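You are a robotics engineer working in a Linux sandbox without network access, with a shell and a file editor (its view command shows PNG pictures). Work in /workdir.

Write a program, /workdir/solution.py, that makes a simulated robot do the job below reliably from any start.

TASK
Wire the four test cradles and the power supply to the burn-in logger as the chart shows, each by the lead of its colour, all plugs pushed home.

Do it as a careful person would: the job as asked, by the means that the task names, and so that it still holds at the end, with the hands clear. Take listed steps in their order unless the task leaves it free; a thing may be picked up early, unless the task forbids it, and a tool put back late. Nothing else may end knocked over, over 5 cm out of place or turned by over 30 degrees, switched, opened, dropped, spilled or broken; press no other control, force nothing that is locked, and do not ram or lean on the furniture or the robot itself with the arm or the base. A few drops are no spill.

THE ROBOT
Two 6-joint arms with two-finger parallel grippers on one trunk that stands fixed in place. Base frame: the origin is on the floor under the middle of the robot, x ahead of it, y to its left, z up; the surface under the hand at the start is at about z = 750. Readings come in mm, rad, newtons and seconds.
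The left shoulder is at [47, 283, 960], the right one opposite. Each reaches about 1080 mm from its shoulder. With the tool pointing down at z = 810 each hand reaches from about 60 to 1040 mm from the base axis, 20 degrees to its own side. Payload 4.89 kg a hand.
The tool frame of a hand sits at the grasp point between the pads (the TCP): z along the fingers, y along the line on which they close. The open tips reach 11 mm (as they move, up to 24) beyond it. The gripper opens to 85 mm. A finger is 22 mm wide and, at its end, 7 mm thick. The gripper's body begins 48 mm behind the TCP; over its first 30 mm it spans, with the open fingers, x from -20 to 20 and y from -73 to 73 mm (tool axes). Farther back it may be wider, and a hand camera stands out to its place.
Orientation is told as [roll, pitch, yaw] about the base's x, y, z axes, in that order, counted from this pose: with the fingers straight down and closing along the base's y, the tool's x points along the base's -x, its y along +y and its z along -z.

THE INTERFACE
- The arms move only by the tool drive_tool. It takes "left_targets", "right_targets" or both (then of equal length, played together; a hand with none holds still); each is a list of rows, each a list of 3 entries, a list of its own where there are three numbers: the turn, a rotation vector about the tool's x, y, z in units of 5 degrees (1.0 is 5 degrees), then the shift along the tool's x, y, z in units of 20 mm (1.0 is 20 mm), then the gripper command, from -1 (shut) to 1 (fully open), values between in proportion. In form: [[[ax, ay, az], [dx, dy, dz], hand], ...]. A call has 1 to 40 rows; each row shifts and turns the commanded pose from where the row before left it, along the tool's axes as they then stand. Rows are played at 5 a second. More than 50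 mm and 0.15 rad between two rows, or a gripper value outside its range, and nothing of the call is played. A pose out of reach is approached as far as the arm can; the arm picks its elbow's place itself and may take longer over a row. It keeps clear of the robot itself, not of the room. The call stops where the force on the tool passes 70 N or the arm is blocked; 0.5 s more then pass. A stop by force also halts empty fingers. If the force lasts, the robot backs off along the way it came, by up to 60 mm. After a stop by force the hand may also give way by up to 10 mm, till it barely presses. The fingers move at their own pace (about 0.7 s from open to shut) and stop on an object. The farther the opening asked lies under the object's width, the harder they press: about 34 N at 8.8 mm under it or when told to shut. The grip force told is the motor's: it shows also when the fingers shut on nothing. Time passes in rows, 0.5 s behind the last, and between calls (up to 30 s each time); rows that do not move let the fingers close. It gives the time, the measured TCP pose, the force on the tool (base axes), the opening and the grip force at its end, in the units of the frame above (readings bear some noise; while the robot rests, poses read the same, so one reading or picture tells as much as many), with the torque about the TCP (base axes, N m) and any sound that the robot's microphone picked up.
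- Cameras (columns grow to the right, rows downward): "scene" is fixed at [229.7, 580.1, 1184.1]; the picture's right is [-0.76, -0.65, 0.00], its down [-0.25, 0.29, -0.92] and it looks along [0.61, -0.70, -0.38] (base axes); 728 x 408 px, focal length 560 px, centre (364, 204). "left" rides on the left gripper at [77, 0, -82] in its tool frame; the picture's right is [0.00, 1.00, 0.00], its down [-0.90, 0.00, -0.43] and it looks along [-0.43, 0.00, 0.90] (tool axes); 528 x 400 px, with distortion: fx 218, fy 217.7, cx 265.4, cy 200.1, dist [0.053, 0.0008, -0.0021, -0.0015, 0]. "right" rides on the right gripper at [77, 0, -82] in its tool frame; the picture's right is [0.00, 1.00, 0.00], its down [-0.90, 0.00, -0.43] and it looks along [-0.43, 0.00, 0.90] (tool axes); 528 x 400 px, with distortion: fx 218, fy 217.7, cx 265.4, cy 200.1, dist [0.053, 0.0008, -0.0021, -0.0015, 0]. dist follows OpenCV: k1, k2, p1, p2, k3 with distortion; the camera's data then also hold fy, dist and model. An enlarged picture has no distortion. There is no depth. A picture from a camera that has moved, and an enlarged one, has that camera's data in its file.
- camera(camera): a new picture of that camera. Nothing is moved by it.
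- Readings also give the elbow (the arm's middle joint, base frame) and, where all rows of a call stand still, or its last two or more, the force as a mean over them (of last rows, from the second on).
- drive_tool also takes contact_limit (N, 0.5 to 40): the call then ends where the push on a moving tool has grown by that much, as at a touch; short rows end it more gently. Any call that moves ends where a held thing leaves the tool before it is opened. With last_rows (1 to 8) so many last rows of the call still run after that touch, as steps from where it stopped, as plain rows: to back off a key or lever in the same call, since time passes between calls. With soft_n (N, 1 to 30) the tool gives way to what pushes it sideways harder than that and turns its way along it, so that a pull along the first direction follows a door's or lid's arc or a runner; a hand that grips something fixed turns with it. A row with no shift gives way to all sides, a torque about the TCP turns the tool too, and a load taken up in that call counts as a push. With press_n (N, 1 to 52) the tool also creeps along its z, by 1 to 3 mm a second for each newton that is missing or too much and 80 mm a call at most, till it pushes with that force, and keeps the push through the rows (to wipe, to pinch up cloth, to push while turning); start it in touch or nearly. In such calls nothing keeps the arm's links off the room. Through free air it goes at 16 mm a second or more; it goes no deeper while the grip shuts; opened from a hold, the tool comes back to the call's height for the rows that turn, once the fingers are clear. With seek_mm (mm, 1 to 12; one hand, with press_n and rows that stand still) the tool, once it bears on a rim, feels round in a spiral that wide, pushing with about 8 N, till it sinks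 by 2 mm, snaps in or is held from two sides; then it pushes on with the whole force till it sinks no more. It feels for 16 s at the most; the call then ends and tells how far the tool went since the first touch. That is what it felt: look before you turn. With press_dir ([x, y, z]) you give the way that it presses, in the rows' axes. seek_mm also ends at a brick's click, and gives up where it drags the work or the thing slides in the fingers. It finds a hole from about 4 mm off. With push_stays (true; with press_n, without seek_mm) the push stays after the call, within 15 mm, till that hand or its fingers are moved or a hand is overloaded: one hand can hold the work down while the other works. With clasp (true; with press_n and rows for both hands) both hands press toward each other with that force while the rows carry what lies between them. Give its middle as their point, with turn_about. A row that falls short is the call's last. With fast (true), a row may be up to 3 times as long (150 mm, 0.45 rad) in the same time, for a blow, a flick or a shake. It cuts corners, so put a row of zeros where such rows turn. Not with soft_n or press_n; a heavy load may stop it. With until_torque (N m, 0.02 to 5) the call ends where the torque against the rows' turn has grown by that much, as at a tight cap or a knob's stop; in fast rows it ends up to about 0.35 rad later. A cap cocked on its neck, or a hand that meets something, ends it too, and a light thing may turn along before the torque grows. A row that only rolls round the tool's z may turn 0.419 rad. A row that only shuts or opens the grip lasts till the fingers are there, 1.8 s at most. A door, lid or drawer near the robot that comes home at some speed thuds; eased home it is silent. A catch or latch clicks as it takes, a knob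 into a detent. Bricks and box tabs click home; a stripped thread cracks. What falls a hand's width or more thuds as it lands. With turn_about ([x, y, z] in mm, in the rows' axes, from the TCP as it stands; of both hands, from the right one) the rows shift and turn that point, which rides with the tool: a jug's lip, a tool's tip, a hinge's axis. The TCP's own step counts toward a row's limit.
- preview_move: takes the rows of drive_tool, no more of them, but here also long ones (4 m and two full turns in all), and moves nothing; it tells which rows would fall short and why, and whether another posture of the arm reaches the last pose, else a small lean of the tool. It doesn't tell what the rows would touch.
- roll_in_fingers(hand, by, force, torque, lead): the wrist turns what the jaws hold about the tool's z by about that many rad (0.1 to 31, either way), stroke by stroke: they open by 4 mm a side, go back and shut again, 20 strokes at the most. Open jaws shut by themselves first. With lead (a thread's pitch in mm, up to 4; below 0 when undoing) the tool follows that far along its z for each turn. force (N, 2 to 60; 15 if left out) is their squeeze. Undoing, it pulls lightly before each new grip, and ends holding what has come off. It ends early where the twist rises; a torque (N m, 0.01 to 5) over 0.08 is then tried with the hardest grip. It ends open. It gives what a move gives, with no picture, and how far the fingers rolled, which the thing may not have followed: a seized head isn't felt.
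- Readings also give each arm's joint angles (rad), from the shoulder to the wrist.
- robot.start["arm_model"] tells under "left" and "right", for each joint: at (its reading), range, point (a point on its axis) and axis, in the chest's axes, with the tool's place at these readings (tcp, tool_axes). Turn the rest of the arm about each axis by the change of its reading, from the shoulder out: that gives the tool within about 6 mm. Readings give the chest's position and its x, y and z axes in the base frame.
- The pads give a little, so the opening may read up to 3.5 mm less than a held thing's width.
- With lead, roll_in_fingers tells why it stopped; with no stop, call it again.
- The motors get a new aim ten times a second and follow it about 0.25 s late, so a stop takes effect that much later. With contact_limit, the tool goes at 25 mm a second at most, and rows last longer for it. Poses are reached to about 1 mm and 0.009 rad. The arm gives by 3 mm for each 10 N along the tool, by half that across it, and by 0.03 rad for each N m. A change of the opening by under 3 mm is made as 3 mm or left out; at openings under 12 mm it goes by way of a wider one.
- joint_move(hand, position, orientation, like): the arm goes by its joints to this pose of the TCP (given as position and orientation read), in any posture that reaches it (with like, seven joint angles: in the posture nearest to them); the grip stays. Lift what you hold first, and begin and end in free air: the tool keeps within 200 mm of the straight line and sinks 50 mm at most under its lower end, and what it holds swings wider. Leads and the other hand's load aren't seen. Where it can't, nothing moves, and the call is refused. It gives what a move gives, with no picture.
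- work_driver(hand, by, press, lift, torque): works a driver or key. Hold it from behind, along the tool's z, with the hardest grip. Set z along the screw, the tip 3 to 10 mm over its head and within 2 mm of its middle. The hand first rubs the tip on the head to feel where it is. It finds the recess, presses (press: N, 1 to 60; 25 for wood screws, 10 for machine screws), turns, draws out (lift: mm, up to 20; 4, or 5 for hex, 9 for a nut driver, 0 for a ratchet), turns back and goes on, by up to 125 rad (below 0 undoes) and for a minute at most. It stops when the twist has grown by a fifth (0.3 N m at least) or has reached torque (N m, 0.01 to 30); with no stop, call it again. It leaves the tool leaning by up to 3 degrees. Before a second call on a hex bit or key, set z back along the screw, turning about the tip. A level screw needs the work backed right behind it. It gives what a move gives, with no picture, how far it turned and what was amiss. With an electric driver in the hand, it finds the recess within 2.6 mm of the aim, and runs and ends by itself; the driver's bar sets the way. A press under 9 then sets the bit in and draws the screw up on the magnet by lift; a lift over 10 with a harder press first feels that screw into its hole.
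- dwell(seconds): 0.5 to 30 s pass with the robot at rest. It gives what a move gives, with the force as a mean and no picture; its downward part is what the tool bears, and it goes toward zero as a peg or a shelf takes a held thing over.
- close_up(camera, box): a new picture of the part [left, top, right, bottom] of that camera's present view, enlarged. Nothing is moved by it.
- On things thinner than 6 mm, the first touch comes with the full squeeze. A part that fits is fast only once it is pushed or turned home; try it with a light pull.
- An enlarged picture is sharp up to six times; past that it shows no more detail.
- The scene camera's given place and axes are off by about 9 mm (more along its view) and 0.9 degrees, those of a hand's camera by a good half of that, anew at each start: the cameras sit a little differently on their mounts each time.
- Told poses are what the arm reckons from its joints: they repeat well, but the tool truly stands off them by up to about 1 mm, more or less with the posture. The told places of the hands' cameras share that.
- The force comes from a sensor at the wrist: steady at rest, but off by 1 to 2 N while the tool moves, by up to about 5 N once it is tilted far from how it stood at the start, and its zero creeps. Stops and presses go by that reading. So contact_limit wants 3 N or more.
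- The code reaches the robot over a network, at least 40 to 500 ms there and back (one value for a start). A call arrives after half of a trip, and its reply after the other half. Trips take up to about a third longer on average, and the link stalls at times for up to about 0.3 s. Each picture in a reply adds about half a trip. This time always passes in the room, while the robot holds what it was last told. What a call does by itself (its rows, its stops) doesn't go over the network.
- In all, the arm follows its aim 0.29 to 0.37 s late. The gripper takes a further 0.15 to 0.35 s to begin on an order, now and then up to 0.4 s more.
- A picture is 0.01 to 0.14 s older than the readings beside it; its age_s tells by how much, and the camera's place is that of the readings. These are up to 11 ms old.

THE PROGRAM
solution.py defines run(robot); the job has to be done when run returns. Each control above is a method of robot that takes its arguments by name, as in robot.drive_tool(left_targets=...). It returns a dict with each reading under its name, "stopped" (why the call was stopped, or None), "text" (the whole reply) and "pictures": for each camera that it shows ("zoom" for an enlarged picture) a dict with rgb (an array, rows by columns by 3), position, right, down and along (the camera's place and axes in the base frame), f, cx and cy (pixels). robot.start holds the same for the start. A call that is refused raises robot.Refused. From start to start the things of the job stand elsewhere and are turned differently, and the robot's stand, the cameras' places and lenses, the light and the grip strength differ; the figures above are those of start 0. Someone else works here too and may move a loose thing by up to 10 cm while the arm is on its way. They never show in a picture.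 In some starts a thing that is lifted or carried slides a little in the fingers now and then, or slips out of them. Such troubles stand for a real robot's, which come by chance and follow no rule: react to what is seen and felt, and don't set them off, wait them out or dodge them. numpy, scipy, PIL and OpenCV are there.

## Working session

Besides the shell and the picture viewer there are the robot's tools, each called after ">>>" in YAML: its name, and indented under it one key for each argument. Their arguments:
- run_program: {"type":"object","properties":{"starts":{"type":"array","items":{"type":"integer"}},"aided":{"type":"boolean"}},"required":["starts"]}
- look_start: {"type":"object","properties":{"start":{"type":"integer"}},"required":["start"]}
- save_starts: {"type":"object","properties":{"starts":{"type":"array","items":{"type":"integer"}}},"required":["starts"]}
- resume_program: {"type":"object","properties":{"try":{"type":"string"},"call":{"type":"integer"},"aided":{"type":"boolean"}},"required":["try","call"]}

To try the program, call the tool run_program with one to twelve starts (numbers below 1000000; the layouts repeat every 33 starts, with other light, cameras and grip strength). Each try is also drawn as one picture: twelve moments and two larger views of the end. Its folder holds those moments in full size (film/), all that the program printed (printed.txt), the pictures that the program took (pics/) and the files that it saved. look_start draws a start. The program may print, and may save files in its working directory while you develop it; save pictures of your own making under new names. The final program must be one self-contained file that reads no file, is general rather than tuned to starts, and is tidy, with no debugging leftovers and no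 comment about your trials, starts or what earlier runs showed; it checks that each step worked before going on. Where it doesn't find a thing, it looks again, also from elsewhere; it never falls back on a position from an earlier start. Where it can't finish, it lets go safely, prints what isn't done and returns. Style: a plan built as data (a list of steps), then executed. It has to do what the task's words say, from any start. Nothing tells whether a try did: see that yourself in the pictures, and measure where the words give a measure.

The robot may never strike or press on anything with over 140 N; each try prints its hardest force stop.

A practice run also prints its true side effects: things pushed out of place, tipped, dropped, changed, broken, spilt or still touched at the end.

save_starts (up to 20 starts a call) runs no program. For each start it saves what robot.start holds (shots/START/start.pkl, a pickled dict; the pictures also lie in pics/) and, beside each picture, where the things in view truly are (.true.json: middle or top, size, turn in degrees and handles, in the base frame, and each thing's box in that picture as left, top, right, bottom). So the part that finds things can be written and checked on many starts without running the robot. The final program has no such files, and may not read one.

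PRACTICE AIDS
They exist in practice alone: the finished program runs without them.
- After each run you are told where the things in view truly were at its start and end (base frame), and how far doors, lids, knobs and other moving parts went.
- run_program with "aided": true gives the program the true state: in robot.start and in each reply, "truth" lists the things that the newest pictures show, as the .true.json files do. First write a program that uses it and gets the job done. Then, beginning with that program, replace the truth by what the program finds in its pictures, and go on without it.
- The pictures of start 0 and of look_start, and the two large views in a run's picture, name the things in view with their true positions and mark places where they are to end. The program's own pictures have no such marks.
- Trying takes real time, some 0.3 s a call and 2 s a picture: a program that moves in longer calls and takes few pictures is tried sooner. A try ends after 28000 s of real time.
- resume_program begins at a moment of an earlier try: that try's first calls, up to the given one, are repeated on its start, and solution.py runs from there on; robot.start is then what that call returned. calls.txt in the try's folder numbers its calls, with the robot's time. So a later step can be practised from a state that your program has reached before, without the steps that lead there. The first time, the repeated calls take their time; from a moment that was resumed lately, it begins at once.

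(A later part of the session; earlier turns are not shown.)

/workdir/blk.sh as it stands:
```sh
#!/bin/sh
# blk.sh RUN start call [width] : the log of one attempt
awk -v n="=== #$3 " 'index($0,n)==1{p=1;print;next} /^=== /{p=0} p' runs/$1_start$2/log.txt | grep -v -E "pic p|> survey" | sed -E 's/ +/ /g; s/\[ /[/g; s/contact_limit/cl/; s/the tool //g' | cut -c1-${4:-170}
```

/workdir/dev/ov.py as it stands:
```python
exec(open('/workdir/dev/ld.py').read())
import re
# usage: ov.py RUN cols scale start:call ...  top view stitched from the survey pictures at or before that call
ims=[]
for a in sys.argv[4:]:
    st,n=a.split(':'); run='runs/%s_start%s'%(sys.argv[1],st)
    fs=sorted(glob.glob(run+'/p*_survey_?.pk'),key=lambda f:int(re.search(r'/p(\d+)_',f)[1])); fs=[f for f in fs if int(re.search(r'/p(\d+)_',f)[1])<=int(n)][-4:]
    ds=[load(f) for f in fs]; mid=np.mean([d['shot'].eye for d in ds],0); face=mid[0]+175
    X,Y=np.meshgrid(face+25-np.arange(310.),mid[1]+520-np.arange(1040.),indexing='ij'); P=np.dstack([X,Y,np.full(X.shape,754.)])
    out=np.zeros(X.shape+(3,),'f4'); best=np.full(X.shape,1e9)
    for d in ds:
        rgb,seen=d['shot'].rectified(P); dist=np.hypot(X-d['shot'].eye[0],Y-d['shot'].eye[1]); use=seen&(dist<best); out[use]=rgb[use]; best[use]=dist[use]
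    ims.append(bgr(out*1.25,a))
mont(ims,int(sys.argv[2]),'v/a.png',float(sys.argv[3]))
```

View /workdir/v/a.png

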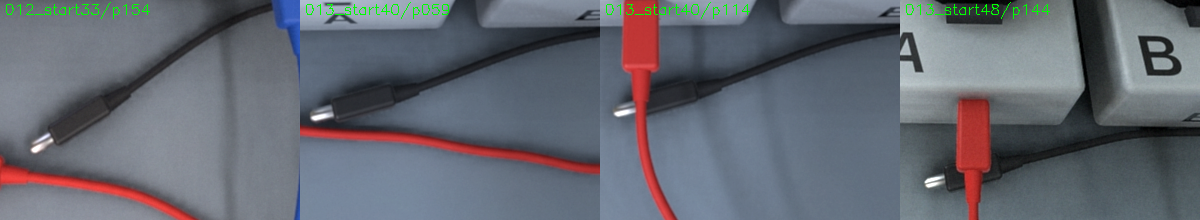

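>>> run_program:
  starts: [170,172,173,175,176,178,180,184,186,188,191,196]
  aided: true

```text
start 170: the program ran to its end; ended at 935 s after 394 calls; force stops 0; side effects: none; picture: runs/019_start170/film.png
truly, at the start (base frame, mm): black lead middle [811.0, 41.0, 752.0]; round black plug middle [808.0, 263.0, 754.0], turned 0.0 degrees; round black plug middle [814.0, -180.0, 754.0], turned -179.0 degrees; red lead middle [772.0, -115.0, 753.0]; narrow red plug middle [779.0, 93.0, 754.0], turned -24.0 degrees; wide red plug middle [762.0, -330.0, 754.0], turned 174.0 degrees; blue lead middle [739.0, 48.0, 752.0]; narrow blue plug middle [739.0, 268.0, 754.0], turned 0.0 degrees; wide blue plug middle [734.0, -174.0, 757.0], turned 178.0 degrees; yellow lead middle [769.0, -64.0, 753.0]; wide yellow plug middle [822.0, 151.0, 755.0], turned -15.0 degrees; narrow yellow plug middle [716.0, -277.0, 754.0], turned 166.0 degrees; white lead middle [657.0, -75.0, 752.0]; wide white plug middle [678.0, 145.0, 754.0], turned -5.0 degrees; narrow white plug middle [636.0, -295.0, 754.0], turned 175.0 degrees; scroll wheel middle [920.0, -360.0, 830.0], turned to -0.0 degrees (shut 0.0, open 360.0)
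truly, at the end (base frame, mm): black lead middle [757.0, 157.0, 769.0]; round black plug middle [842.0, 310.0, 792.0], turned -90.0 degrees; round black plug middle [841.0, 5.0, 791.0], turned -91.0 degrees; red lead middle [752.0, 64.0, 769.0]; narrow red plug middle [840.0, 209.0, 792.0], turned -90.0 degrees; wide red plug middle [841.0, -78.0, 792.0], turned -90.0 degrees; blue lead middle [730.0, 26.0, 769.0]; narrow blue plug middle [840.0, 104.0, 791.0], turned -90.0 degrees; wide blue plug middle [841.0, -39.0, 792.0], turned -90.0 degrees; yellow lead middle [727.0, -202.0, 770.0]; wide yellow plug middle [841.0, -156.0, 791.0], turned -90.0 degrees; narrow yellow plug middle [840.0, -255.0, 792.0], turned -90.0 degrees; white lead middle [740.0, -237.0, 769.0]; wide white plug middle [841.0, -117.0, 792.0], turned -90.0 degrees; narrow white plug middle [839.0, -360.0, 792.0], turned -91.0 degrees; scroll wheel middle [921.0, 210.0, 830.0], turned to -0.0 degrees (shut 0.0, open 360.0)
truly, parts that move: scroll wheel turns from 0 (shut) to 360 (open) degrees: -0 at the start, -0 to -0 on the way, -0 at the end; right mouse button turns from 0 (shut) to 1 (open) degrees: -0 at the start, -0 to -0 on the way, -0 at the end; left mouse button turns from 0 (shut) to 1 (open) degrees: -0 at the start, -0 to -0 on the way, -0 at the end; yellow thumb button slides from 0 (shut) to 1 (open) mm: -0 at the start, -0 to -0 on the way, -0 at the end

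start 172: the program ran to its end; ended at 787 s after 401 calls; force stops 0; side effects: none; picture: runs/019_start172/film.png
truly, at the start (base frame, mm): black lead middle [830.0, -38.0, 752.0]; round black plug middle [828.0, 184.0, 754.0], turned 0.0 degrees; round black plug middle [832.0, -260.0, 754.0], turned -180.0 degrees; red lead middle [796.0, 29.0, 752.0]; narrow red plug middle [816.0, 248.0, 754.0], turned -5.0 degrees; wide red plug middle [776.0, -192.0, 754.0], turned 175.0 degrees; blue lead middle [723.0, 62.0, 752.0]; narrow blue plug middle [715.0, 282.0, 754.0], turned 2.0 degrees; wide blue plug middle [730.0, -160.0, 754.0], turned -178.0 degrees; yellow lead middle [683.0, -185.0, 752.0]; wide yellow plug middle [710.0, 35.0, 754.0], turned -7.0 degrees; narrow yellow plug middle [656.0, -404.0, 754.0], turned 176.0 degrees; white lead middle [661.0, -90.0, 753.0]; wide white plug middle [637.0, 130.0, 754.0], turned 5.0 degrees; narrow white plug middle [723.0, -298.0, 754.0], turned -152.0 degrees; scroll wheel middle [921.0, 210.0, 830.0], turned to -0.0 degrees (shut 0.0, open 360.0)
truly, at the end (base frame, mm): black lead middle [758.0, 157.0, 769.0]; round black plug middle [842.0, 310.0, 792.0], turned -90.0 degrees; round black plug middle [842.0, 5.0, 792.0], turned -90.0 degrees; red lead middle [752.0, 64.0, 769.0]; narrow red plug middle [840.0, 209.0, 792.0], turned -90.0 degrees; wide red plug middle [841.0, -78.0, 792.0], turned -90.0 degrees; blue lead middle [730.0, 27.0, 770.0]; narrow blue plug middle [840.0, 105.0, 792.0], turned -90.0 degrees; wide blue plug middle [841.0, -39.0, 792.0], turned -90.0 degrees; yellow lead middle [727.0, -203.0, 769.0]; wide yellow plug middle [841.0, -156.0, 792.0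], turned -90.0 degrees; narrow yellow plug middle [840.0, -256.0, 792.0], turned -90.0 degrees; white lead middle [739.0, -236.0, 775.0]; wide white plug middle [841.0, -117.0, 792.0], turned -90.0 degrees; narrow white plug middle [839.0, -361.0, 793.0], turned -89.0 degrees; scroll wheel middle [920.0, -255.0, 830.0], turned to -0.0 degrees (shut 0.0, open 360.0)
truly, parts that move: scroll wheel turns from 0 (shut) to 360 (open) degrees: -0 at the start, -0 to -0 on the way, -0 at the end; right mouse button turns from 0 (shut) to 1 (open) degrees: -0 at the start, -0 to -0 on the way, -0 at the end; left mouse button turns from 0 (shut) to 1 (open) degrees: -0 at the start, -0 to -0 on the way, -0 at the end; yellow thumb button slides from 0 (shut) to 1 (open) mm: -0 at the start, -0 to -0 on the way, -0 at the end

start 173: the program ran to its end; ended at 699 s after 369 calls; force stops 0; side effects: none; picture: runs/019_start173/film.png
truly, at the start (base frame, mm): black lead middle [874.0, 36.0, 752.0]; round black plug middle [878.0, 258.0, 754.0], turned -1.0 degrees; round black plug middle [871.0, -186.0, 754.0], turned 179.0 degrees; red lead middle [851.0, -61.0, 752.0]; narrow red plug middle [859.0, 159.0, 754.0], turned 1.0 degrees; wide red plug middle [834.0, -282.0, 754.0], turned 175.0 degrees; blue lead middle [790.0, 7.0, 752.0]; narrow blue plug middle [797.0, 228.0, 754.0], turned -2.0 degrees; wide blue plug middle [782.0, -214.0, 754.0], turned 178.0 degrees; yellow lead middle [752.0, -218.0, 753.0]; wide yellow plug middle [693.0, -7.0, 754.0], turned 14.0 degrees; narrow yellow plug middle [796.0, -432.0, 754.0], turned -165.0 degrees; white lead middle [724.0, -5.0, 752.0]; wide white plug middle [714.0, 214.0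, 754.0], turned -2.0 degrees; narrow white plug middle [710.0, -221.0, 754.0], turned -180.0 degrees; scroll wheel middle [970.0, -410.0, 830.0], turned to -0.0 degrees (shut 0.0, open 360.0)
truly, at the end (base frame, mm): black lead middle [807.0, 107.0, 770.0]; round black plug middle [892.0, 260.0, 792.0], turned -90.0 degrees; round black plug middle [892.0, -45.0, 792.0], turned -91.0 degrees; red lead middle [802.0, 14.0, 769.0]; narrow red plug middle [890.0, 159.0, 792.0], turned -90.0 degrees; wide red plug middle [891.0, -128.0, 792.0], turned -90.0 degrees; blue lead middle [779.0, -23.0, 770.0]; narrow blue plug middle [890.0, 54.0, 792.0], turned -90.0 degrees; wide blue plug middle [890.0, -89.0, 792.0], turned -90.0 degrees; yellow lead middle [777.0, -252.0, 771.0]; wide yellow plug middle [891.0, -206.0, 792.0], turned -90.0 degrees; narrow yellow plug middle [890.0, -305.0, 792.0], turned -90.0 degrees; white lead middle [791.0, -287.0, 770.0]; wide white plug middle [891.0, -167.0, 792.0], turned -90.0 degrees; narrow white plug middle [890.0, -410.0, 792.0], turned -90.0 degrees; scroll wheel middle [970.0, -305.0, 830.0], turned to -0.0 degrees (shut 0.0, open 360.0)
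truly, parts that move: scroll wheel turns from 0 (shut) to 360 (open) degrees: -0 at the start, -0 to -0 on the way, -0 at the end; right mouse button turns from 0 (shut) to 1 (open) degrees: -0 at the start, -0 to -0 on the way, -0 at the end; left mouse button turns from 0 (shut) to 1 (open) degrees: -0 at the start, -0 to -0 on the way, -0 at the end; yellow thumb button slides from 0 (shut) to 1 (open) mm: -0 at the start, -0 to -0 on the way, -0 at the end

start 175: the program ran to its end; ended at 898 s after 426 calls; force stops 0; side effects: none; picture: runs/019_start175/film.png
truly, at the start (base frame, mm): black lead middle [884.0, -157.0, 752.0]; round black plug middle [882.0, 65.0, 754.0], turned 0.0 degrees; round black plug middle [884.0, -379.0, 754.0], turned -179.0 degrees; red lead middle [859.0, -227.0, 752.0]; narrow red plug middle [869.0, -8.0, 754.0], turned 1.0 degrees; wide red plug middle [845.0, -447.0, 754.0], turned 178.0 degrees; blue lead middle [830.0, -64.0, 753.0]; narrow blue plug middle [784.0, 152.0, 754.0], turned 12.0 degrees; wide blue plug middle [856.0, -282.0, 757.0], turned 173.0 degrees; yellow lead middle [733.0, -258.0, 753.0]; wide yellow plug middle [759.0, -38.0, 754.0], turned -4.0 degrees; narrow yellow plug middle [710.0, -477.0, 754.0], turned 175.0 degrees; white lead middle [749.0, -145.0, 752.0]; wide white plug middle [723.0, 75.0, 754.0], turned 6.0 degrees; narrow white plug middle [774.0, -364.0, 754.0], turned -173.0 degrees
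truly, at the end (base frame, mm): black lead middle [806.0, 56.0, 771.0]; round black plug middle [892.0, 210.0, 792.0], turned -90.0 degrees; round black plug middle [891.0, -95.0, 792.0], turned -90.0 degrees; red lead middle [802.0, -34.0, 768.0]; narrow red plug middle [890.0, 110.0, 791.0], turned -90.0 degrees; wide red plug middle [891.0, -178.0, 792.0], turned -90.0 degrees; blue lead middle [779.0, -72.0, 769.0]; narrow blue plug middle [890.0, 5.0, 792.0], turned -90.0 degrees; wide blue plug middle [891.0, -139.0, 791.0], turned -90.0 degrees; yellow lead middle [777.0, -301.0, 770.0]; wide yellow plug middle [891.0, -256.0, 792.0], turned -90.0 degrees; narrow yellow plug middle [890.0, -355.0, 792.0], turned -90.0 degrees; white lead middle [791.0, -337.0, 770.0]; wide white plug middle [891.0, -217.0, 792.0], turned -90.0 degrees; narrow white plug middle [890.0, -460.0, 792.0], turned -90.0 degrees; scroll wheel middle [970.0, 110.0, 830.0], turned to -0.0 degrees (shut 0.0, open 360.0)
truly, parts that move: right mouse button turns from 0 (shut) to 1 (open) degrees: -0 at the start, -0 to -0 on the way, -0 at the end; scroll wheel turns from 0 (shut) to 360 (open) degrees: -0 at the start, -0 to -0 on the way, -0 at the end; left mouse button turns from 0 (shut) to 1 (open) degrees: -0 at the start, -0 to -0 on the way, -0 at the end; yellow thumb button slides from 0 (shut) to 1 (open) mm: -0 at the start, -0 to -0 on the way, -0 at the end

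start 176: the program ran to its end; ended at 819 s after 421 calls; force stops 0; side effects: none; picture: runs/019_start176/film.png
truly, at the start (base frame, mm): black lead middle [873.0, -71.0, 753.0]; round black plug middle [860.0, 150.0, 754.0], turned 3.0 degrees; round black plug middle [878.0, -292.0, 754.0], turned -178.0 degrees; red lead middle [869.0, -133.0, 752.0]; narrow red plug middle [894.0, 85.0, 754.0], turned -10.0 degrees; wide red plug middle [863.0, -355.0, 754.0], turned 179.0 degrees; blue lead middle [795.0, 50.0, 752.0]; narrow blue plug middle [799.0, 271.0, 754.0], turned -1.0 degrees; wide blue plug middle [790.0, -171.0, 754.0], turned 179.0 degrees; yellow lead middle [772.0, -156.0, 755.0]; wide yellow plug middle [767.0, 51.0, 755.0], turned 22.0 degrees; narrow yellow plug middle [745.0, -366.0, 754.0], turned -171.0 degrees; white lead middle [738.0, -58.0, 752.0]; wide white plug middle [683.0, 157.0, 754.0], turned 14.0 degrees; narrow white plug middle [791.0, -271.0, 754.0], turned -172.0 degrees
truly, at the end (base frame, mm): black lead middle [807.0, 107.0, 769.0]; round black plug middle [892.0, 260.0, 792.0], turned -90.0 degrees; round black plug middle [892.0, -45.0, 792.0], turned -90.0 degrees; red lead middle [802.0, 14.0, 769.0]; narrow red plug middle [890.0, 159.0, 792.0], turned -90.0 degrees; wide red plug middle [891.0, -128.0, 792.0], turned -90.0 degrees; blue lead middle [780.0, -23.0, 770.0]; narrow blue plug middle [890.0, 54.0, 792.0], turned -90.0 degrees; wide blue plug middle [891.0, -89.0, 792.0], turned -90.0 degrees; yellow lead middle [777.0, -251.0, 771.0]; wide yellow plug middle [891.0, -206.0, 792.0], turned -90.0 degrees; narrow yellow plug middle [890.0, -305.0, 792.0], turned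 -90.0 degrees; white lead middle [791.0, -287.0, 770.0]; wide white plug middle [891.0, -167.0, 792.0], turned -90.0 degrees; narrow white plug middle [890.0, -410.0, 792.0], turned -90.0 degrees; scroll wheel middle [970.0, -305.0, 830.0], turned to -0.0 degrees (shut 0.0, open 360.0)
truly, parts that move: scroll wheel turns from 0 (shut) to 360 (open) degrees: -0 at the start, -0 to -0 on the way, -0 at the end; right mouse button turns from 0 (shut) to 1 (open) degrees: -0 at the start, -0 to -0 on the way, -0 at the end; left mouse button turns from 0 (shut) to 1 (open) degrees: -0 at the start, -0 to -0 on the way, -0 at the end

start 178: the program ran to its end; ended at 2242 s after 1125 calls; force stops 0; side effects: none; picture: runs/019_start178/film.png
truly, at the start (base frame, mm): black lead middle [811.0, -1.0, 752.0]; round black plug middle [818.0, 221.0, 754.0], turned -2.0 degrees; round black plug middle [804.0, -223.0, 754.0], turned 178.0 degrees; red lead middle [763.0, -54.0, 753.0]; narrow red plug middle [758.0, 165.0, 754.0], turned 1.0 degrees; wide red plug middle [770.0, -273.0, 755.0], turned -170.0 degrees; blue lead middle [758.0, 28.0, 753.0]; narrow blue plug middle [776.0, 247.0, 754.0], turned -5.0 degrees; wide blue plug middle [740.0, -192.0, 754.0], turned 175.0 degrees; yellow lead middle [757.0, -165.0, 753.0]; wide yellow plug middle [715.0, 51.0, 754.0], turned 2.0 degrees; narrow yellow plug middle [814.0, -378.0, 754.0], turned -167.0 degrees; white lead middle [631.0, -95.0, 752.0]; wide white plug middle [631.0, 126.0, 754.0], turned 0.0 degrees; narrow white plug middle [632.0, -315.0, 754.0], turned -180.0 degrees
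truly, at the end (base frame, mm): black lead middle [758.0, 155.0, 769.0]; round black plug middle [842.0, 310.0, 792.0], turned -90.0 degrees; round black plug middle [842.0, 5.0, 792.0], turned -90.0 degrees; red lead middle [732.0, -111.0, 769.0]; narrow red plug middle [640.0, -74.0, 757.0], turned -89.0 degrees; wide red plug middle [841.0, -79.0, 792.0], turned -90.0 degrees; blue lead middle [755.0, -21.0, 774.0]; narrow blue plug middle [840.0, 105.0, 791.0], turned -90.0 degrees; wide blue plug middle [841.0, -39.0, 792.0], turned -90.0 degrees; yellow lead middle [717.0, -191.0, 768.0]; wide yellow plug middle [739.0, -176.0, 759.0], turned 69.0 degrees; narrow yellow plug middle [840.0, -256.0, 791.0], turned 91.0 degrees; white lead middle [745.0, -235.0, 765.0]; wide white plug middle [841.0, -117.0, 791.0], turned -90.0 degrees; narrow white plug middle [840.0, -360.0, 792.0], turned -90.0 degrees; scroll wheel middle [921.0, 210.0, 830.0], turned to -0.0 degrees (shut 0.0, open 360.0)
truly, parts that move: scroll wheel turns from 0 (shut) to 360 (open) degrees: -0 at the start, -0 to -0 on the way, -0 at the end; right mouse button turns from 0 (shut) to 1 (open) degrees: -0 at the start, -0 to -0 on the way, -0 at the end; left mouse button turns from 0 (shut) to 1 (open) degrees: -0 at the start, -0 to -0 on the way, -0 at the end
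not done: a narrow plug of the red lead is not in its socket
not done: a wide plug of the yellow lead is not in its socket

start 180: the program ran to its end; ended at 746 s after 393 calls; force stops 0; side effects: none; picture: runs/019_start180/film.png
truly, at the start (base frame, mm): black lead middle [878.0, -90.0, 752.0]; round black plug middle [879.0, 132.0, 754.0], turned 0.0 degrees; round black plug middle [877.0, -311.0, 754.0], turned 180.0 degrees; red lead middle [859.0, -170.0, 752.0]; narrow red plug middle [871.0, 50.0, 754.0], turned -3.0 degrees; wide red plug middle [848.0, -391.0, 754.0], turned 177.0 degrees; blue lead middle [801.0, -43.0, 752.0]; narrow blue plug middle [801.0, 177.0, 754.0], turned 0.0 degrees; wide blue plug middle [800.0, -264.0, 754.0], turned 180.0 degrees; yellow lead middle [727.0, -158.0, 752.0]; wide yellow plug middle [747.0, 59.0, 754.0], turned 10.0 degrees; narrow yellow plug middle [714.0, -375.0, 754.0], turned 174.0 degrees; white lead middle [755.0, -134.0, 753.0]; wide white plug middle [700.0, 80.0, 754.0], turned 9.0 degrees; narrow white plug middle [805.0, -348.0, 754.0], turned -166.0 degrees; scroll wheel middle [970.0, -305.0, 830.0], turned to -0.0 degrees (shut 0.0, open 360.0)
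truly, at the end (base frame, mm): black lead middle [807.0, 107.0, 769.0]; round black plug middle [892.0, 260.0, 792.0], turned -90.0 degrees; round black plug middle [892.0, -45.0, 792.0], turned -91.0 degrees; red lead middle [802.0, 14.0, 769.0]; narrow red plug middle [890.0, 160.0, 792.0], turned -89.0 degrees; wide red plug middle [891.0, -128.0, 792.0], turned -90.0 degrees; blue lead middle [779.0, -23.0, 770.0]; narrow blue plug middle [889.0, 55.0, 792.0], turned -90.0 degrees; wide blue plug middle [891.0, -89.0, 792.0], turned -90.0 degrees; yellow lead middle [778.0, -253.0, 769.0]; wide yellow plug middle [891.0, -206.0, 792.0], turned -90.0 degrees; narrow yellow plug middle [890.0, -305.0, 792.0], turned -90.0 degrees; white lead middle [790.0, -284.0, 774.0]; wide white plug middle [891.0, -167.0, 792.0], turned -90.0 degrees; narrow white plug middle [890.0, -410.0, 792.0], turned -90.0 degrees; scroll wheel middle [970.0, 160.0, 830.0], turned to -0.0 degrees (shut 0.0, open 360.0)
truly, parts that move: scroll wheel turns from 0 (shut) to 360 (open) degrees: -0 at the start, -0 to -0 on the way, -0 at the end; right mouse button turns from 0 (shut) to 1 (open) degrees: -0 at the start, -0 to -0 on the way, -0 at the end; left mouse button turns from 0 (shut) to 1 (open) degrees: -0 at the start, -0 to -0 on the way, -0 at the end

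start 184: the program ran to its end; ended at 855 s after 400 calls; force stops 0; side effects: none; picture: runs/019_start184/film.png
truly, at the start (base frame, mm): black lead middle [825.0, 73.0, 752.0]; round black plug middle [828.0, 295.0, 754.0], turned -1.0 degrees; round black plug middle [823.0, -149.0, 754.0], turned 179.0 degrees; red lead middle [781.0, -92.0, 752.0]; narrow red plug middle [780.0, 128.0, 754.0], turned 0.0 degrees; wide red plug middle [782.0, -314.0, 754.0], turned -180.0 degrees; blue lead middle [741.0, 113.0, 752.0]; narrow blue plug middle [731.0, 333.0, 754.0], turned 3.0 degrees; wide blue plug middle [751.0, -108.0, 754.0], turned -177.0 degrees; yellow lead middle [699.0, -65.0, 752.0]; wide yellow plug middle [653.0, 152.0, 754.0], turned 12.0 degrees; narrow yellow plug middle [743.0, -281.0, 754.0], turned -168.0 degrees; white lead middle [721.0, 15.0, 752.0]; wide white plug middle [706.0, 236.0, 754.0], turned 3.0 degrees; narrow white plug middle [752.0, -203.0, 754.0], turned -168.0 degrees; scroll wheel middle [920.0, -205.0, 830.0], turned to -0.0 degrees (shut 0.0, open 360.0)
truly, at the end (base frame, mm): black lead middle [757.0, 207.0, 770.0]; round black plug middle [842.0, 360.0, 792.0], turned -90.0 degrees; round black plug middle [842.0, 55.0, 792.0], turned -90.0 degrees; red lead middle [752.0, 114.0, 769.0]; narrow red plug middle [840.0, 260.0, 792.0], turned -90.0 degrees; wide red plug middle [841.0, -28.0, 792.0], turned -90.0 degrees; blue lead middle [730.0, 76.0, 769.0]; narrow blue plug middle [840.0, 154.0, 791.0], turned -90.0 degrees; wide blue plug middle [841.0, 10.0, 792.0], turned -90.0 degrees; yellow lead middle [727.0, -152.0, 771.0]; wide yellow plug middle [841.0, -106.0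, 792.0], turned -90.0 degrees; narrow yellow plug middle [840.0, -205.0, 792.0], turned -90.0 degrees; white lead middle [740.0, -188.0, 768.0]; wide white plug middle [841.0, -67.0, 791.0], turned -90.0 degrees; narrow white plug middle [839.0, -310.0, 790.0], turned -90.0 degrees; scroll wheel middle [921.0, 260.0, 830.0], turned to -0.0 degrees (shut 0.0, open 360.0)
truly, parts that move: scroll wheel turns from 0 (shut) to 360 (open) degrees: -0 at the start, -0 to -0 on the way, -0 at the end; right mouse button turns from 0 (shut) to 1 (open) degrees: -0 at the start, -0 to -0 on the way, -0 at the end; left mouse button turns from 0 (shut) to 1 (open) degrees: -0 at the start, -0 to -0 on the way, -0 at the end; yellow thumb button slides from 0 (shut) to 1 (open) mm: -0 at the start, -0 to -0 on the way, -0 at the end

start 186: the program ran to its end; ended at 920 s after 390 calls; force stops 0; side effects: none; picture: runs/019_start186/film.png
truly, at the start (base frame, mm): black lead middle [851.0, -117.0, 752.0]; round black plug middle [851.0, 102.0, 754.0], turned -2.0 degrees; round black plug middle [859.0, -337.0, 754.0], turned 179.0 degrees; red lead middle [837.0, -223.0, 753.0]; narrow red plug middle [874.0, -6.0, 754.0], turned -11.0 degrees; wide red plug middle [804.0, -442.0, 754.0], turned 171.0 degrees; blue lead middle [729.0, -163.0, 752.0]; narrow blue plug middle [668.0, 48.0, 754.0], turned 17.0 degrees; wide blue plug middle [797.0, -374.0, 754.0], turned -163.0 degrees; yellow lead middle [763.0, -233.0, 754.0]; wide yellow plug middle [762.0, -19.0, 754.0], turned 14.0 degrees; narrow yellow plug middle [728.0, -447.0, 754.0], turned 178.0 degrees; white lead middle [798.0, -35.0, 752.0]; wide white plug middle [836.0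, 181.0, 754.0], turned -15.0 degrees; narrow white plug middle [721.0, -236.0, 755.0], turned 143.0 degrees; scroll wheel middle [970.0, 110.0, 830.0], turned to -0.0 degrees (shut 0.0, open 360.0)
truly, at the end (base frame, mm): black lead middle [807.0, 60.0, 770.0]; round black plug middle [892.0, 210.0, 792.0], turned -90.0 degrees; round black plug middle [892.0, -95.0, 792.0], turned -90.0 degrees; red lead middle [802.0, -35.0, 769.0]; narrow red plug middle [890.0, 110.0, 792.0], turned -90.0 degrees; wide red plug middle [891.0, -178.0, 792.0], turned -90.0 degrees; blue lead middle [780.0, -73.0, 770.0]; narrow blue plug middle [890.0, 5.0, 792.0], turned -90.0 degrees; wide blue plug middle [891.0, -139.0, 792.0], turned -90.0 degrees; yellow lead middle [777.0, -301.0, 771.0]; wide yellow plug middle [891.0, -256.0, 792.0], turned -90.0 degrees; narrow yellow plug middle [890.0, -355.0, 792.0], turned -90.0 degrees; white lead middle [791.0, -340.0, 769.0]; wide white plug middle [891.0, -217.0, 792.0], turned -90.0 degrees; narrow white plug middle [890.0, -460.0, 792.0], turned -90.0 degrees; scroll wheel middle [970.0, -355.0, 830.0], turned to -0.0 degrees (shut 0.0, open 360.0)
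truly, parts that move: scroll wheel turns from 0 (shut) to 360 (open) degrees: -0 at the start, -0 to -0 on the way, -0 at the end; right mouse button turns from 0 (shut) to 1 (open) degrees: -0 at the start, -0 to -0 on the way, -0 at the end; left mouse button turns from 0 (shut) to 1 (open) degrees: -0 at the start, -0 to -0 on the way, -0 at the end

start 188: the program ran to its end; ended at 734 s after 370 calls; force stops 0; side effects: none; picture: runs/019_start188/film.png
truly, at the start (base frame, mm): black lead middle [807.0, 88.0, 752.0]; round black plug middle [807.0, 310.0, 754.0], turned 0.0 degrees; round black plug middle [807.0, -134.0, 754.0], turned -180.0 degrees; red lead middle [783.0, -28.0, 752.0]; narrow red plug middle [768.0, 192.0, 754.0], turned 4.0 degrees; wide red plug middle [797.0, -249.0, 754.0], turned -176.0 degrees; blue lead middle [748.0, 38.0, 752.0]; narrow blue plug middle [746.0, 258.0, 754.0], turned 0.0 degrees; wide blue plug middle [748.0, -184.0, 754.0], turned -180.0 degrees; yellow lead middle [710.0, -35.0, 752.0]; wide yellow plug middle [708.0, 186.0, 757.0], turned 2.0 degrees; narrow yellow plug middle [711.0, -255.0, 754.0], turned -179.0 degrees; white lead middle [694.0, 38.0, 752.0]; wide white plug middle [704.0, 260.0, 754.0], turned -3.0 degrees; narrow white plug middle [684.0, -182.0, 754.0], turned 177.0 degrees; scroll wheel middle [920.0, -205.0, 830.0], turned to -0.0 degrees (shut 0.0, open 360.0)
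truly, at the end (base frame, mm): black lead middle [757.0, 207.0, 769.0]; round black plug middle [842.0, 360.0, 792.0], turned -90.0 degrees; round black plug middle [842.0, 55.0, 792.0], turned -90.0 degrees; red lead middle [752.0, 114.0, 769.0]; narrow red plug middle [840.0, 259.0, 792.0], turned -90.0 degrees; wide red plug middle [841.0, -28.0, 792.0], turned -90.0 degrees; blue lead middle [730.0, 77.0, 770.0]; narrow blue plug middle [840.0, 154.0, 792.0], turned -90.0 degrees; wide blue plug middle [841.0, 10.0, 792.0], turned -90.0 degrees; yellow lead middle [727.0, -151.0, 771.0]; wide yellow plug middle [841.0, -106.0, 792.0], turned -90.0 degrees; narrow yellow plug middle [840.0, -205.0, 792.0], turned -90.0 degrees; white lead middle [741.0, -187.0, 770.0]; wide white plug middle [841.0, -67.0, 792.0], turned -90.0 degrees; narrow white plug middle [840.0, -310.0, 792.0], turned -90.0 degrees; scroll wheel middle [920.0, -205.0, 830.0], turned to -0.0 degrees (shut 0.0, open 360.0)
truly, parts that move: scroll wheel turns from 0 (shut) to 360 (open) degrees: -0 at the start, -0 to -0 on the way, -0 at the end; right mouse button turns from 0 (shut) to 1 (open) degrees: -0 at the start, -0 to -0 on the way, -0 at the end; left mouse button turns from 0 (shut) to 1 (open) degrees: -0 at the start, -0 to -0 on the way, -0 at the end; yellow thumb button slides from 0 (shut) to 1 (open) mm: -0 at the start, -0 to -0 on the way, -0 at the end

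start 191: the program ran to its end; ended at 1485 s after 727 calls; force stops 1, the hardest at 232 N; side effects: none; picture: runs/019_start191/film.png
truly, at the start (base frame, mm): black lead middle [799.0, 25.0, 754.0]; round black plug middle [799.0, 246.0, 754.0], turned 0.0 degrees; round black plug middle [827.0, -193.0, 754.0], turned -163.0 degrees; red lead middle [798.0, -164.0, 753.0]; narrow red plug middle [820.0, 54.0, 755.0], turned -8.0 degrees; wide red plug middle [780.0, -384.0, 754.0], turned 175.0 degrees; blue lead middle [804.0, -51.0, 754.0]; narrow blue plug middle [820.0, 168.0, 754.0], turned -4.0 degrees; wide blue plug middle [818.0, -268.0, 755.0], turned -163.0 degrees; yellow lead middle [726.0, -75.0, 752.0]; wide yellow plug middle [720.0, 147.0, 754.0], turned 2.0 degrees; narrow yellow plug middle [732.0, -295.0, 754.0], turned -178.0 degrees; white lead middle [689.0, 84.0, 752.0]; wide white plug middle [736.0, 301.0, 754.0], turned -12.0 degrees; narrow white plug middle [643.0, -131.0, 754.0], turned 168.0 degrees; scroll wheel middle [921.0, 210.0, 830.0], turned to -0.0 degrees (shut 0.0, open 360.0)
truly, at the end (base frame, mm): black lead middle [765.0, 154.0, 776.0]; round black plug middle [841.0, 309.0, 791.0], turned -89.0 degrees; round black plug middle [842.0, 5.0, 792.0], turned -90.0 degrees; red lead middle [753.0, 62.0, 767.0]; wide red plug middle [841.0, -78.0, 792.0], turned -90.0 degrees; blue lead middle [765.0, 85.0, 775.0]; narrow blue plug middle [840.0, 105.0, 793.0], turned -90.0 degrees; wide blue plug middle [841.0, -39.0, 792.0], turned -90.0 degrees; yellow lead middle [727.0, -202.0, 771.0]; wide yellow plug middle [841.0, -156.0, 792.0], turned -90.0 degrees; narrow yellow plug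 middle [840.0, -255.0, 792.0], turned -90.0 degrees; white lead middle [741.0, -237.0, 770.0]; wide white plug middle [841.0, -117.0, 792.0], turned -90.0 degrees; narrow white plug middle [840.0, -360.0, 792.0], turned -90.0 degrees; scroll wheel middle [920.0, -255.0, 830.0], turned to -0.0 degrees (shut 0.0, open 360.0); left mouse button middle [928.0, -274.0, 833.0], turned to -0.0 degrees (shut 0.0, open 1.0)
truly, parts that move: scroll wheel turns from 0 (shut) to 360 (open) degrees: -0 at the start, -0 to -0 on the way, -0 at the end; right mouse button turns from 0 (shut) to 1 (open) degrees: -0 at the start, -0 to -0 on the way, -0 at the end; left mouse button turns from 0 (shut) to 1 (open) degrees: -0 at the start, -0 to -0 on the way, -0 at the end

start 196: the program ran to its end; ended at 715 s after 368 calls; force stops 0; side effects: none; picture: runs/019_start196/film.png
truly, at the start (base frame, mm): black lead middle [812.0, -1.0, 752.0]; round black plug middle [817.0, 221.0, 754.0], turned -1.0 degrees; round black plug middle [808.0, -222.0, 754.0], turned 179.0 degrees; red lead middle [763.0, -60.0, 752.0]; narrow red plug middle [762.0, 160.0, 754.0], turned 0.0 degrees; wide red plug middle [763.0, -282.0, 754.0], turned -180.0 degrees; blue lead middle [690.0, 1.0, 755.0]; narrow blue plug middle [723.0, 217.0, 755.0], turned -2.0 degrees; wide blue plug middle [644.0, -214.0, 754.0], turned 172.0 degrees; yellow lead middle [684.0, -107.0, 752.0]; wide yellow plug middle [717.0, 111.0, 754.0], turned -3.0 degrees; narrow yellow plug middle [646.0, -323.0, 754.0], turned 175.0 degrees; white lead middle [668.0, -69.0, 753.0]; wide white plug middle [650.0, 151.0, 754.0], turned 5.0 degrees; narrow white plug middle [688.0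, -288.0, 754.0], turned -175.0 degrees; scroll wheel middle [921.0, 210.0, 830.0], turned to -0.0 degrees (shut 0.0, open 360.0)
truly, at the end (base frame, mm): black lead middle [758.0, 157.0, 769.0]; round black plug middle [842.0, 310.0, 792.0], turned -90.0 degrees; round black plug middle [842.0, 5.0, 792.0], turned -90.0 degrees; red lead middle [752.0, 64.0, 769.0]; narrow red plug middle [840.0, 209.0, 792.0], turned -90.0 degrees; wide red plug middle [841.0, -78.0, 792.0], turned -90.0 degrees; blue lead middle [730.0, 28.0, 770.0]; narrow blue plug middle [840.0, 104.0, 792.0], turned -90.0 degrees; wide blue plug middle [841.0, -39.0, 792.0], turned -90.0 degrees; yellow lead middle [727.0, -204.0, 769.0]; wide yellow plug middle [841.0, -156.0, 792.0], turned -90.0 degrees; narrow yellow plug middle [839.0, -256.0, 791.0], turned -89.0 degrees; white lead middle [740.0, -235.0, 773.0]; wide white plug middle [841.0, -117.0, 792.0], turned -90.0 degrees; narrow white plug middle [840.0, -361.0, 791.0], turned -90.0 degrees; scroll wheel middle [920.0, -255.0, 830.0], turned to -0.0 degrees (shut 0.0, open 360.0)
truly, parts that move: scroll wheel turns from 0 (shut) to 360 (open) degrees: -0 at the start, -0 to -0 on the way, -0 at the end; right mouse button turns from 0 (shut) to 1 (open) degrees: -0 at the start, -0 to -0 on the way, -0 at the end; left mouse button turns from 0 (shut) to 1 (open) degrees: -0 at the start, -0 to -0 on the way, -0 at the end
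```

```bash
cd /workdir && cp -r src dev/src_019 && python sm.py 'runs/019_*'; grep -n -B9 -A4 -i "stopped in row.*force on the tool passed\|70 N\|232" runs/019_start191/log.txt | grep -v "pic p" | sed -E 's/ +/ /g' | cut -c1-230 | head -60
```

```text
170(5) 10/10: B= W= R= Y=OD#93 Y= K=r6 Kr+ Kl+ Ww+ Wn+ Rw+ Rn+h#275 Yw+ Yn+ Bw+ Bn+ real=1275
172(7) 10/10: W= R=r13 B= Y= K=r17OD#118 K= Kr+ Kl+ Yw+ Yn+ Rw+ Rn+ Ww+ Wn+h~#327 Bw+ Bn+ real=1190
173(8) 10/10: Y= B= W= K=r15r13 R=r10 Kr+ Kl+ Ww+ Wn+ Rw+ Rn+ Yw+ Yn+ Bw+ Bn+ real=1045
175(10) 10/10: Y= W= K=r17!OD#71 K=OD#98 K= B=r6 R=r10 Rw+ Rn+h#214 Ww+ Wn+ Kr+ Kl+ Yw+ Yn+ Bw+ Bn+ real=1337
176(11) 10/10: Y= W= B= K=r10OD#93 K= R=r10OD#141 R= Kr+ Kl+ Ww+ Wn+ Rw+ Rn+ Yw+ Yn+ Bw+ Bn+ real=1260
178(13) 8/10: W= Y=D#49 Y=D#71 Y=! K=r13 B= R=D#165 R=^e:HELD#185 Y=D#209 Y=e#228 Y= R=D#272 R=eD#291 R=eD#313 R=e:HELD#335 Y=^D#358 Y=eD#377 Y=eOD#399 Y=^e#424 R=^D#446 R=eeD#465 R=r10e#487 Kr+ Kl+ Ww+ Wn+ Rw+ RnF(9.2)eT#623 RnF(8.7)eT#643 RnF(8.7)e#663 RnS:GONE#682 RnF(9.2)T#699 YwF(8.7)eT#719 YwF(8.7)eT#739 YwF(9.2)#759 YwF(8.7)eT#778 YwF(9.2)eT#798 Ync!#819 Yn+! Bw+^ Bn+ Rn:GONE#910 Rn:GONE#918 RnF(8.7)eT#926 YwF(19.1)#946 YwF(18.4)^#966 YwF(9.2)r10T#985 RnF(9.2)e#1005 RnF(9.2)t#1024 RnF(8.7)T#1043 YwF(8.7)^e#1063 YwF(8.7)eT#1082 YwF(9.2)r13eT#1103 real=4114
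180(15) 10/10: W= B= Y= K=r17D#93 K=r15 R= Kr+ Kl+ Yw+ Yn+ Rw+ Rn+ Ww+ Wn+ Bw+ Bn+ real=1141
184(19) 10/10: Y= R= W= B= K=r15OD#115 K= Kr+ Kl+ Ww+ Wn+h~#232 Rw+ Rn+ Yw+ Yn+ Bw+ Bn+ real=1251
186(21) 10/10: Y= W= B= R=OD#93 R= K=r10 Wn+ Ww+ Kl+ Kr+ Rw+ Rn+ Yw+ Yn+ Bw+ Bn+ real=1307
188(23) 10/10: B= W= R= Y= K= Kr+ Kl+ Ww+ Wn+ Rw+ Rn+ Yw+ Yn+ Bw+ Bn+ real=1106
191(26) 10/10: W= Y= K=r15 B=D#96 B=D#119 B=^:HELD#141 B=D#160 B=D#182 R=r10D#204 R=D#227 R= W=D#271 W= B=:GONE#316 B=S:NOTFOUND#323 B=S:NOTFOUND#346 B=S:NOTFOUND#369 B=S:NOTFOUND#392 B=S:NOTFOUND#415 Kr+ Kl+ Ww+ Wn+ Rw+ Rn+ Yw+ Yn+ BwF(18.7)#621 BwF(18.7)#639 Bw+ Bncr7!:HELD#681 Bn+r10 real=2123
196(31) 10/10: W= R= B=^ Y= K=r13r6 Kr+ Kl+ Yw+ Yn+ Rw+ Rn+ Ww+ Wn+ Bw+ Bn+ real=1087
180-> best (0.2s) right shift w17 open23.5 [ 809.3 -258.2 776.6] [ 0. -22. -66.] h0 cost 12.4
181- #100 221.4 l 12 [431.1, 340.6, 1040.4] [ 0. 0. -0.4] F [-0.6, 0.0, -0.1] gap 85.3 0.0 
182- #101 223.4 r 1 [867.7, -267.6, 886.3] [-0.1 0.1 -0.1] F [0.1, -0.2, 0.1] gap 85.3 0.0 
184-> close w-blue(820,-279,-66|0.94)
185-> best (0.2s) right shift w17 open23.5 [ 809.3 -258.1 776.6] [ 0. -22. -66.] h0 cost 12.4
186-> grip right shift w17 open23.5 [ 809.3 -258.1 776.6] [ 0. -22. -66.] h0 cost 12.4
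187- #103 227.8 r 12 [809.5, -257.8, 831.3] [ 0.3 -22.2 -66. ] F [0.6, -0.3, 0.9] gap 23.5 0.0 
188- #104 230.7 r 2 [809.6, -257.8, 782.5] [ 0.3 -22.2 -66. ] F [0.8, 0.4, 1.3] gap 23.5 0.1 {'contact_limit': 6.0} 
189: #105 232.5 r 4 [809.7, -258.0, 776.0] [ -0.2 -21.7 -65.8] F [0.6, -0.1, 0.9] gap 23.5 0.0 {'contact_limit': 6.0} 
190- #106 234.2 r 2 [809.6, -258.0, 776.2] [ -0.2 -21.7 -65.8] F [0.3, -0.3, 1.1] gap 16.7 27.3 
191-> took 16.7 [-13.9 0. 28.9]
192-> spot (0.1s) [ 727. -524. 777.] [ 0. -22. -98.] anchor [818. 147.] span 688
193- #107 237.6 r 2 [809.4, -258.0, 832.2] [ -0.2 -21.7 -65.8] F [1.1, 0.2, 0.7] gap 16.7 27.0 {'contact_limit': 6.0} 
--
257- #145 323.8 r 16 [703.4, -531.2, 795.7] [ 0. -8. -98.5] F [0.0, -0.4, 0.2] gap 25.8 0.0 
258- #146 325.5 l 1 [768.0, -102.6, 783.5] [-0.2 -0.1 92.4] F [-0.9, -0.4, 0.7] gap 22.1 0.1 {'contact_limit': 6.0} 
259- #147 327.1 l 3 [768.1, -102.5, 778.9] [ 0.2 0.1 92.4] F [-0.3, -0.1, 0.5] gap 22.1 0.0 {'contact_limit': 6.0} 
260- #148 333.2 l 2 [768.8, -102.6, 781.6] [ 0. 0.3 92.6] F [0.7, 0.6, 5.2] gap 13.6 26.2 
261-> took 13.6 [-14.7 0. 27. ]
262- #149 334.8 r 1 [703.1, -531.3, 781.1] [ 0. -8. -98.5] F [0.0, 0.2, 1.2] gap 25.8 0.1 {'contact_limit': 6.0} 
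263- #150 336.6 r 4 [703.9, -531.0, 775.2] [ 0. -8. -98.5] F [0.4, 0.0, 0.4] gap 25.8 0.1 {'contact_limit': 6.0} 
264- #151 339.2 r 2 [703.7, -530.9, 775.3] [ 0. -8.1 -98.5] F [0.1, 0.0, 1.0] gap 16.7 27.1 
265-> took 16.7 [-14.6 0. 23.1]
266: #152 340.6 l 2 [766.3, -103.2, 783.4] [ 0.2 0. 92.8] F [-3.0, -1.5, 6.5] gap 13.3 1.6 {'contact_limit': 6.0} stopped in row 1 (left hand): the force on the tool passed its limit at 232 ['stops so far: 1, the hardest at 232 N'
267: #152 340.6 r 2 [703.5, -531.0, 780.7] [ 0.1 -8. -98.5] F [-0.2, -0.7, 0.3] gap 16.7 26.7 {'contact_limit': 6.0} stopped in row 1 (left hand): the force on the tool passed its limit at 232 ['stops so far: 1, the hardest at 232
268-!!! do: the plug was held back
269: #153 342.4 l 2 [767.8, -102.4, 783.3] [ 0.1 -0.1 92.8] F [-0.3, -0.7, 0.4] gap 19.0 0.1 ['stops so far: 1, the hardest at 232 N']
270: #153 342.4 r 2 [703.3, -530.9, 779.2] [ 0. -8. -98.5] F [0.3, 0.4, 0.0] gap 22.8 0.0 ['stops so far: 1, the hardest at 232 N']
271: #154 344.3 l 1 [768.1, -102.9, 808.9] [ 0.1 0. 92.8] F [-0.5, 0.0, 0.2] gap 19.0 0.0 {'contact_limit': 8} ['stops so far: 1, the hardest at 232 N']
272: #154 344.3 r 1 [703.0, -530.6, 804.3] [ 0. -8. -98.5] F [0.8, 0.2, 0.0] gap 22.8 0.0 {'contact_limit': 8} ['stops so far: 1, the hardest at 232 N']
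273: #155 345.7 l 2 [768.1, -102.8, 878.4] [ 0.1 -0.1 92.8] F [-0.7, -0.3, 0.3] gap 19.0 0.0 ['stops so far: 1, the hardest at 232 N']
274: #155 345.7 r 2 [703.1, -530.9, 874.3] [ 0. -8. -98.5] F [0.0, 0.1, -0.7] gap 22.8 0.0 ['stops so far: 1, the hardest at 232 N']
275: #156 349.5 l 14 [762.8, 228.4, 1040.0] [-0.2 -0.1 -0.2] F [-0.2, -0.6, -0.3] gap 85.3 0.2 ['stops so far: 1, the hardest at 232 N']
276: #156 349.5 r 14 [757.2, -275.7, 1030.6] [-0.3 0. 0.1] F [0.6, -0.4, -0.3] gap 85.3 0.0 ['stops so far: 1, the hardest at 232 N']
281-> survey (1.7s) w-red(780,-402,-91|0.89) n-red(821,58,72|0.82) w-yellow(617,-21,90|0.84) n-yellow(619,-485,-90|0.87) w-blue(701,-549,-98|0.89) n-blue(752,-85,96|0.87) w-white(663,-16,92|0.84) n-white(664,-487,-92|0.92) r-black
282-=== #160 t=350 real=540 step blue lay y=253 depth 236
283: #161 356.1 l 8 [789.4, -95.1, 899.9] [ 0.2 -9.8 0.1] F [-0.3, 0.6, 1.2] gap 85.3 0.0 ['stops so far: 1, the hardest at 232 N']
284: #161 356.1 r 8 [756.2, -536.4, 886.3] [ 0. -0.1 -0.1] F [0.8, 0.3, 0.9] gap 85.3 0.1 ['stops so far: 1, the hardest at 232 N']
287-> close n-blue(754,-84,96|0.89)
288-> close w-blue(701,-548,-99|0.95)
289-> best (0.1s) left shift w13 open22.0 [751.8 -99. 777.1] [-10. 0. 97.] h0 cost 13.7
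290-> best (0.1s) right shift w17 open26.0 [ 703. -533.5 774.2] [ 0. 0. -99.] h0 cost 9.9
291: #164 362.2 l 13 [432.5, 341.6, 1040.2] [-0.1 0.1 0. ] F [-0.6, 0.4, -0.1] gap 85.3 0.0 ['stops so far: 1, the hardest at 232 N']
292: #165 363.3 r 1 [755.9, -535.2, 886.0] [-0.1 0. -0.1] F [0.1, 0.3, 0.2] gap 85.3 0.1 ['stops so far: 1, the hardest at 232 N']
294-> close w-blue(701,-548,-98|0.95)
295-> best (0.1s) right shift w17 open26.0 [ 702.9 -533.5 774.2] [ 0. 0. -98.] h0 cost 9.9
296-> grip right shift w17 open26.0 [ 702.9 -533.5 774.2] [ 0. 0. -98.] h0 cost 9.9
297: #167 368.3 r 16 [702.5, -533.4, 794.5] [ -0.1 0. -98.3] F [0.1, -0.1, 0.7] gap 25.8 0.0 ['stops so far: 1, the hardest at 232 N']
298: #168 369.9 r 1 [702.6, -533.6, 780.9] [ -0.1 0. -98.2] F [-0.2, -0.2, 0.6] gap 25.8 0.0 {'contact_limit': 6.0} ['stops so far: 1, the hardest at 232 N']
299: #169 371.6 r 4 [702.2, -533.4, 773.5] [ -0.1 0. -98.7] F [0.3, 0.2, 1.7] gap 25.8 0.1 {'contact_limit': 6.0} ['stops so far: 1, the hardest at 232 N']
300: #170 373.6 r 2 [702.3, -533.5, 773.9] [ 0. 0. -98.7] F [1.3, -0.3, 2.0] gap 17.3 26.7 ['stops so far: 1, the hardest at 232 N']
301-> took 17.3 [-14.4 0. 19.4]
302-> spot (0.1s) [ 679. -534. 774.] [ 0. 0. -101.] anchor [ 758. -119.] span 523
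303: #171 377.0 r 2 [702.4, -533.6, 832.5] [ -0.1 0. -98.7] F [0.1, -0.4, -0.5] gap 17.3 26.6 {'contact_limit': 6.0} ['stops so far: 1, the hardest at 232 N']
304: #172 378.9 r 1 [679.7, -533.3, 832.0] [ 0. 0. -100.5] F [0.7, 0.1, -0.1] gap 17.3 26.8 {'contact_limit': 6.0} ['stops so far: 1, the hardest at 232 N']
305: #173 381.8 r 2 [679.1, -533.5, 784.6] [ 0. 0. -101.] F [0.1, 0.1, 0.9] gap 16.7 26.1 {'contact_limit': 6.0} ['stops so far: 1, the hardest at 232 N']
306: #174 383.6 r 4 [679.3, -533.8, 774.8] [ 0. 0. -101.] F [0.3, -0.2, 0.3] gap 16.7 27.0 {'contact_limit': 6.0} ['stops so far: 1, the hardest at 232 N']
307: #175 385.4 r 2 [679.3, -533.9, 774.9] [ 0. 0. -101.] F [0.3, -0.3, 0.8] gap 22.8 0.2 ['stops so far: 1, the hardest at 232 N']
308: #176 387.3 r 1 [679.0, -533.5, 800.0] [ 0. 0. -101.] F [0.5, -0.4, -0.2] gap 22.8 0.1 {'contact_limit': 8} ['stops so far: 1, the hardest at 232 N']
309: #177 388.7 r 2 [679.4, -534.2, 869.7] [ 0. 0. -101.] F [0.7, -0.3, -0.3] gap 22.8 0.1 ['stops so far: 1, the hardest at 232 N']
```

```bash
cd /workdir && sed -i 's/^awk \(.*\) | cut -c1/awk \1 | sed -E "s\/.stops so far[^]]*\/\/" | cut -c1/' blk.sh; ./blk.sh 019 191 141 200 | head -22; grep -h "stopped" runs/019_start191/calls.txt | grep -i 232 | head -2 | cut -c1-600; python dev/ov.py 019 2 0.62 191:96 191:119 191:141 191:160 191:204 191:227 191:271 191:316 191:323 191:621
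```

```text
=== #141 t=310 real=462 step blue lay y=253 depth 236
 #142 317.2 l 8 [802.7, -96.4, 900.2] [0.1 -9.8 -0.1] F [-0.5, -0.7, 0.8] gap 85.3 0.2 
 #142 317.2 r 8 [757.2, -535.3, 886.2] [0. 0.1 -0.1] F [0.9, -0.4, 0.2] gap 85.3 0.1 
> close n-blue(769,-88,92|0.90)
> close w-blue(701,-548,-98|0.94)
> best (0.1s) left shift w13 open22.0 [767.9 -102.6 778.9] [0. 0. 92.] h5 cost 13.7
> best (0.1s) right shift w17 open26.0 [703.7 -530.7 775.5] [0. -8. -98.] h0 cost 8.9
> grip left shift w13 open22.0 [767.9 -102.6 778.9] [0. 0. 92.] h5 cost 13.7
> grip right shift w17 open26.0 [703.7 -530.7 775.5] [0. -8. -98.] h0 cost 8.9
 #145 323.8 l 16 [768.0, -102.1, 797.3] [-0.2 -0.1 92.4] F [-0.6, -0.1, 0.6] gap 22.1 0.1 
 #145 323.8 r 16 [703.4, -531.2, 795.7] [0. -8. -98.5] F [0.0, -0.4, 0.2] gap 25.8 0.0 
 #146 325.5 l 1 [768.0, -102.6, 783.5] [-0.2 -0.1 92.4] F [-0.9, -0.4, 0.7] gap 22.1 0.1 {'cl': 6.0} 
 #147 327.1 l 3 [768.1, -102.5, 778.9] [0.2 0.1 92.4] F [-0.3, -0.1, 0.5] gap 22.1 0.0 {'cl': 6.0} 
 #148 333.2 l 2 [768.8, -102.6, 781.6] [0. 0.3 92.6] F [0.7, 0.6, 5.2] gap 13.6 26.2 
> took 13.6 [-14.7 0. 27. ]
 #149 334.8 r 1 [703.1, -531.3, 781.1] [0. -8. -98.5] F [0.0, 0.2, 1.2] gap 25.8 0.1 {'cl': 6.0} 
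 #150 336.6 r 4 [703.9, -531.0, 775.2] [0. -8. -98.5] F [0.4, 0.0, 0.4] gap 25.8 0.1 {'cl': 6.0} 
 #151 339.2 r 2 [703.7, -530.9, 775.3] [0. -8.1 -98.5] F [0.1, 0.0, 1.0] gap 16.7 27.1 
> took 16.7 [-14.6 0. 23.1]
 #152 340.6 l 2 [766.3, -103.2, 783.4] [0.2 0. 92.8] F [-3.0, -1.5, 6.5] gap 13.3 1.6 {'cl': 6.0} stopped in row 1 (left hand): the force on passed its limit at 232 []
 #152 340.6 r 2 [703.5, -531.0, 780.7] [0.1 -8. -98.5] F [-0.2, -0.7, 0.3] gap 16.7 26.7 {'cl': 6.0} stopped in row 1 (left hand): the force on passed its limit at 232 []
!!! do: the plug was held back
```

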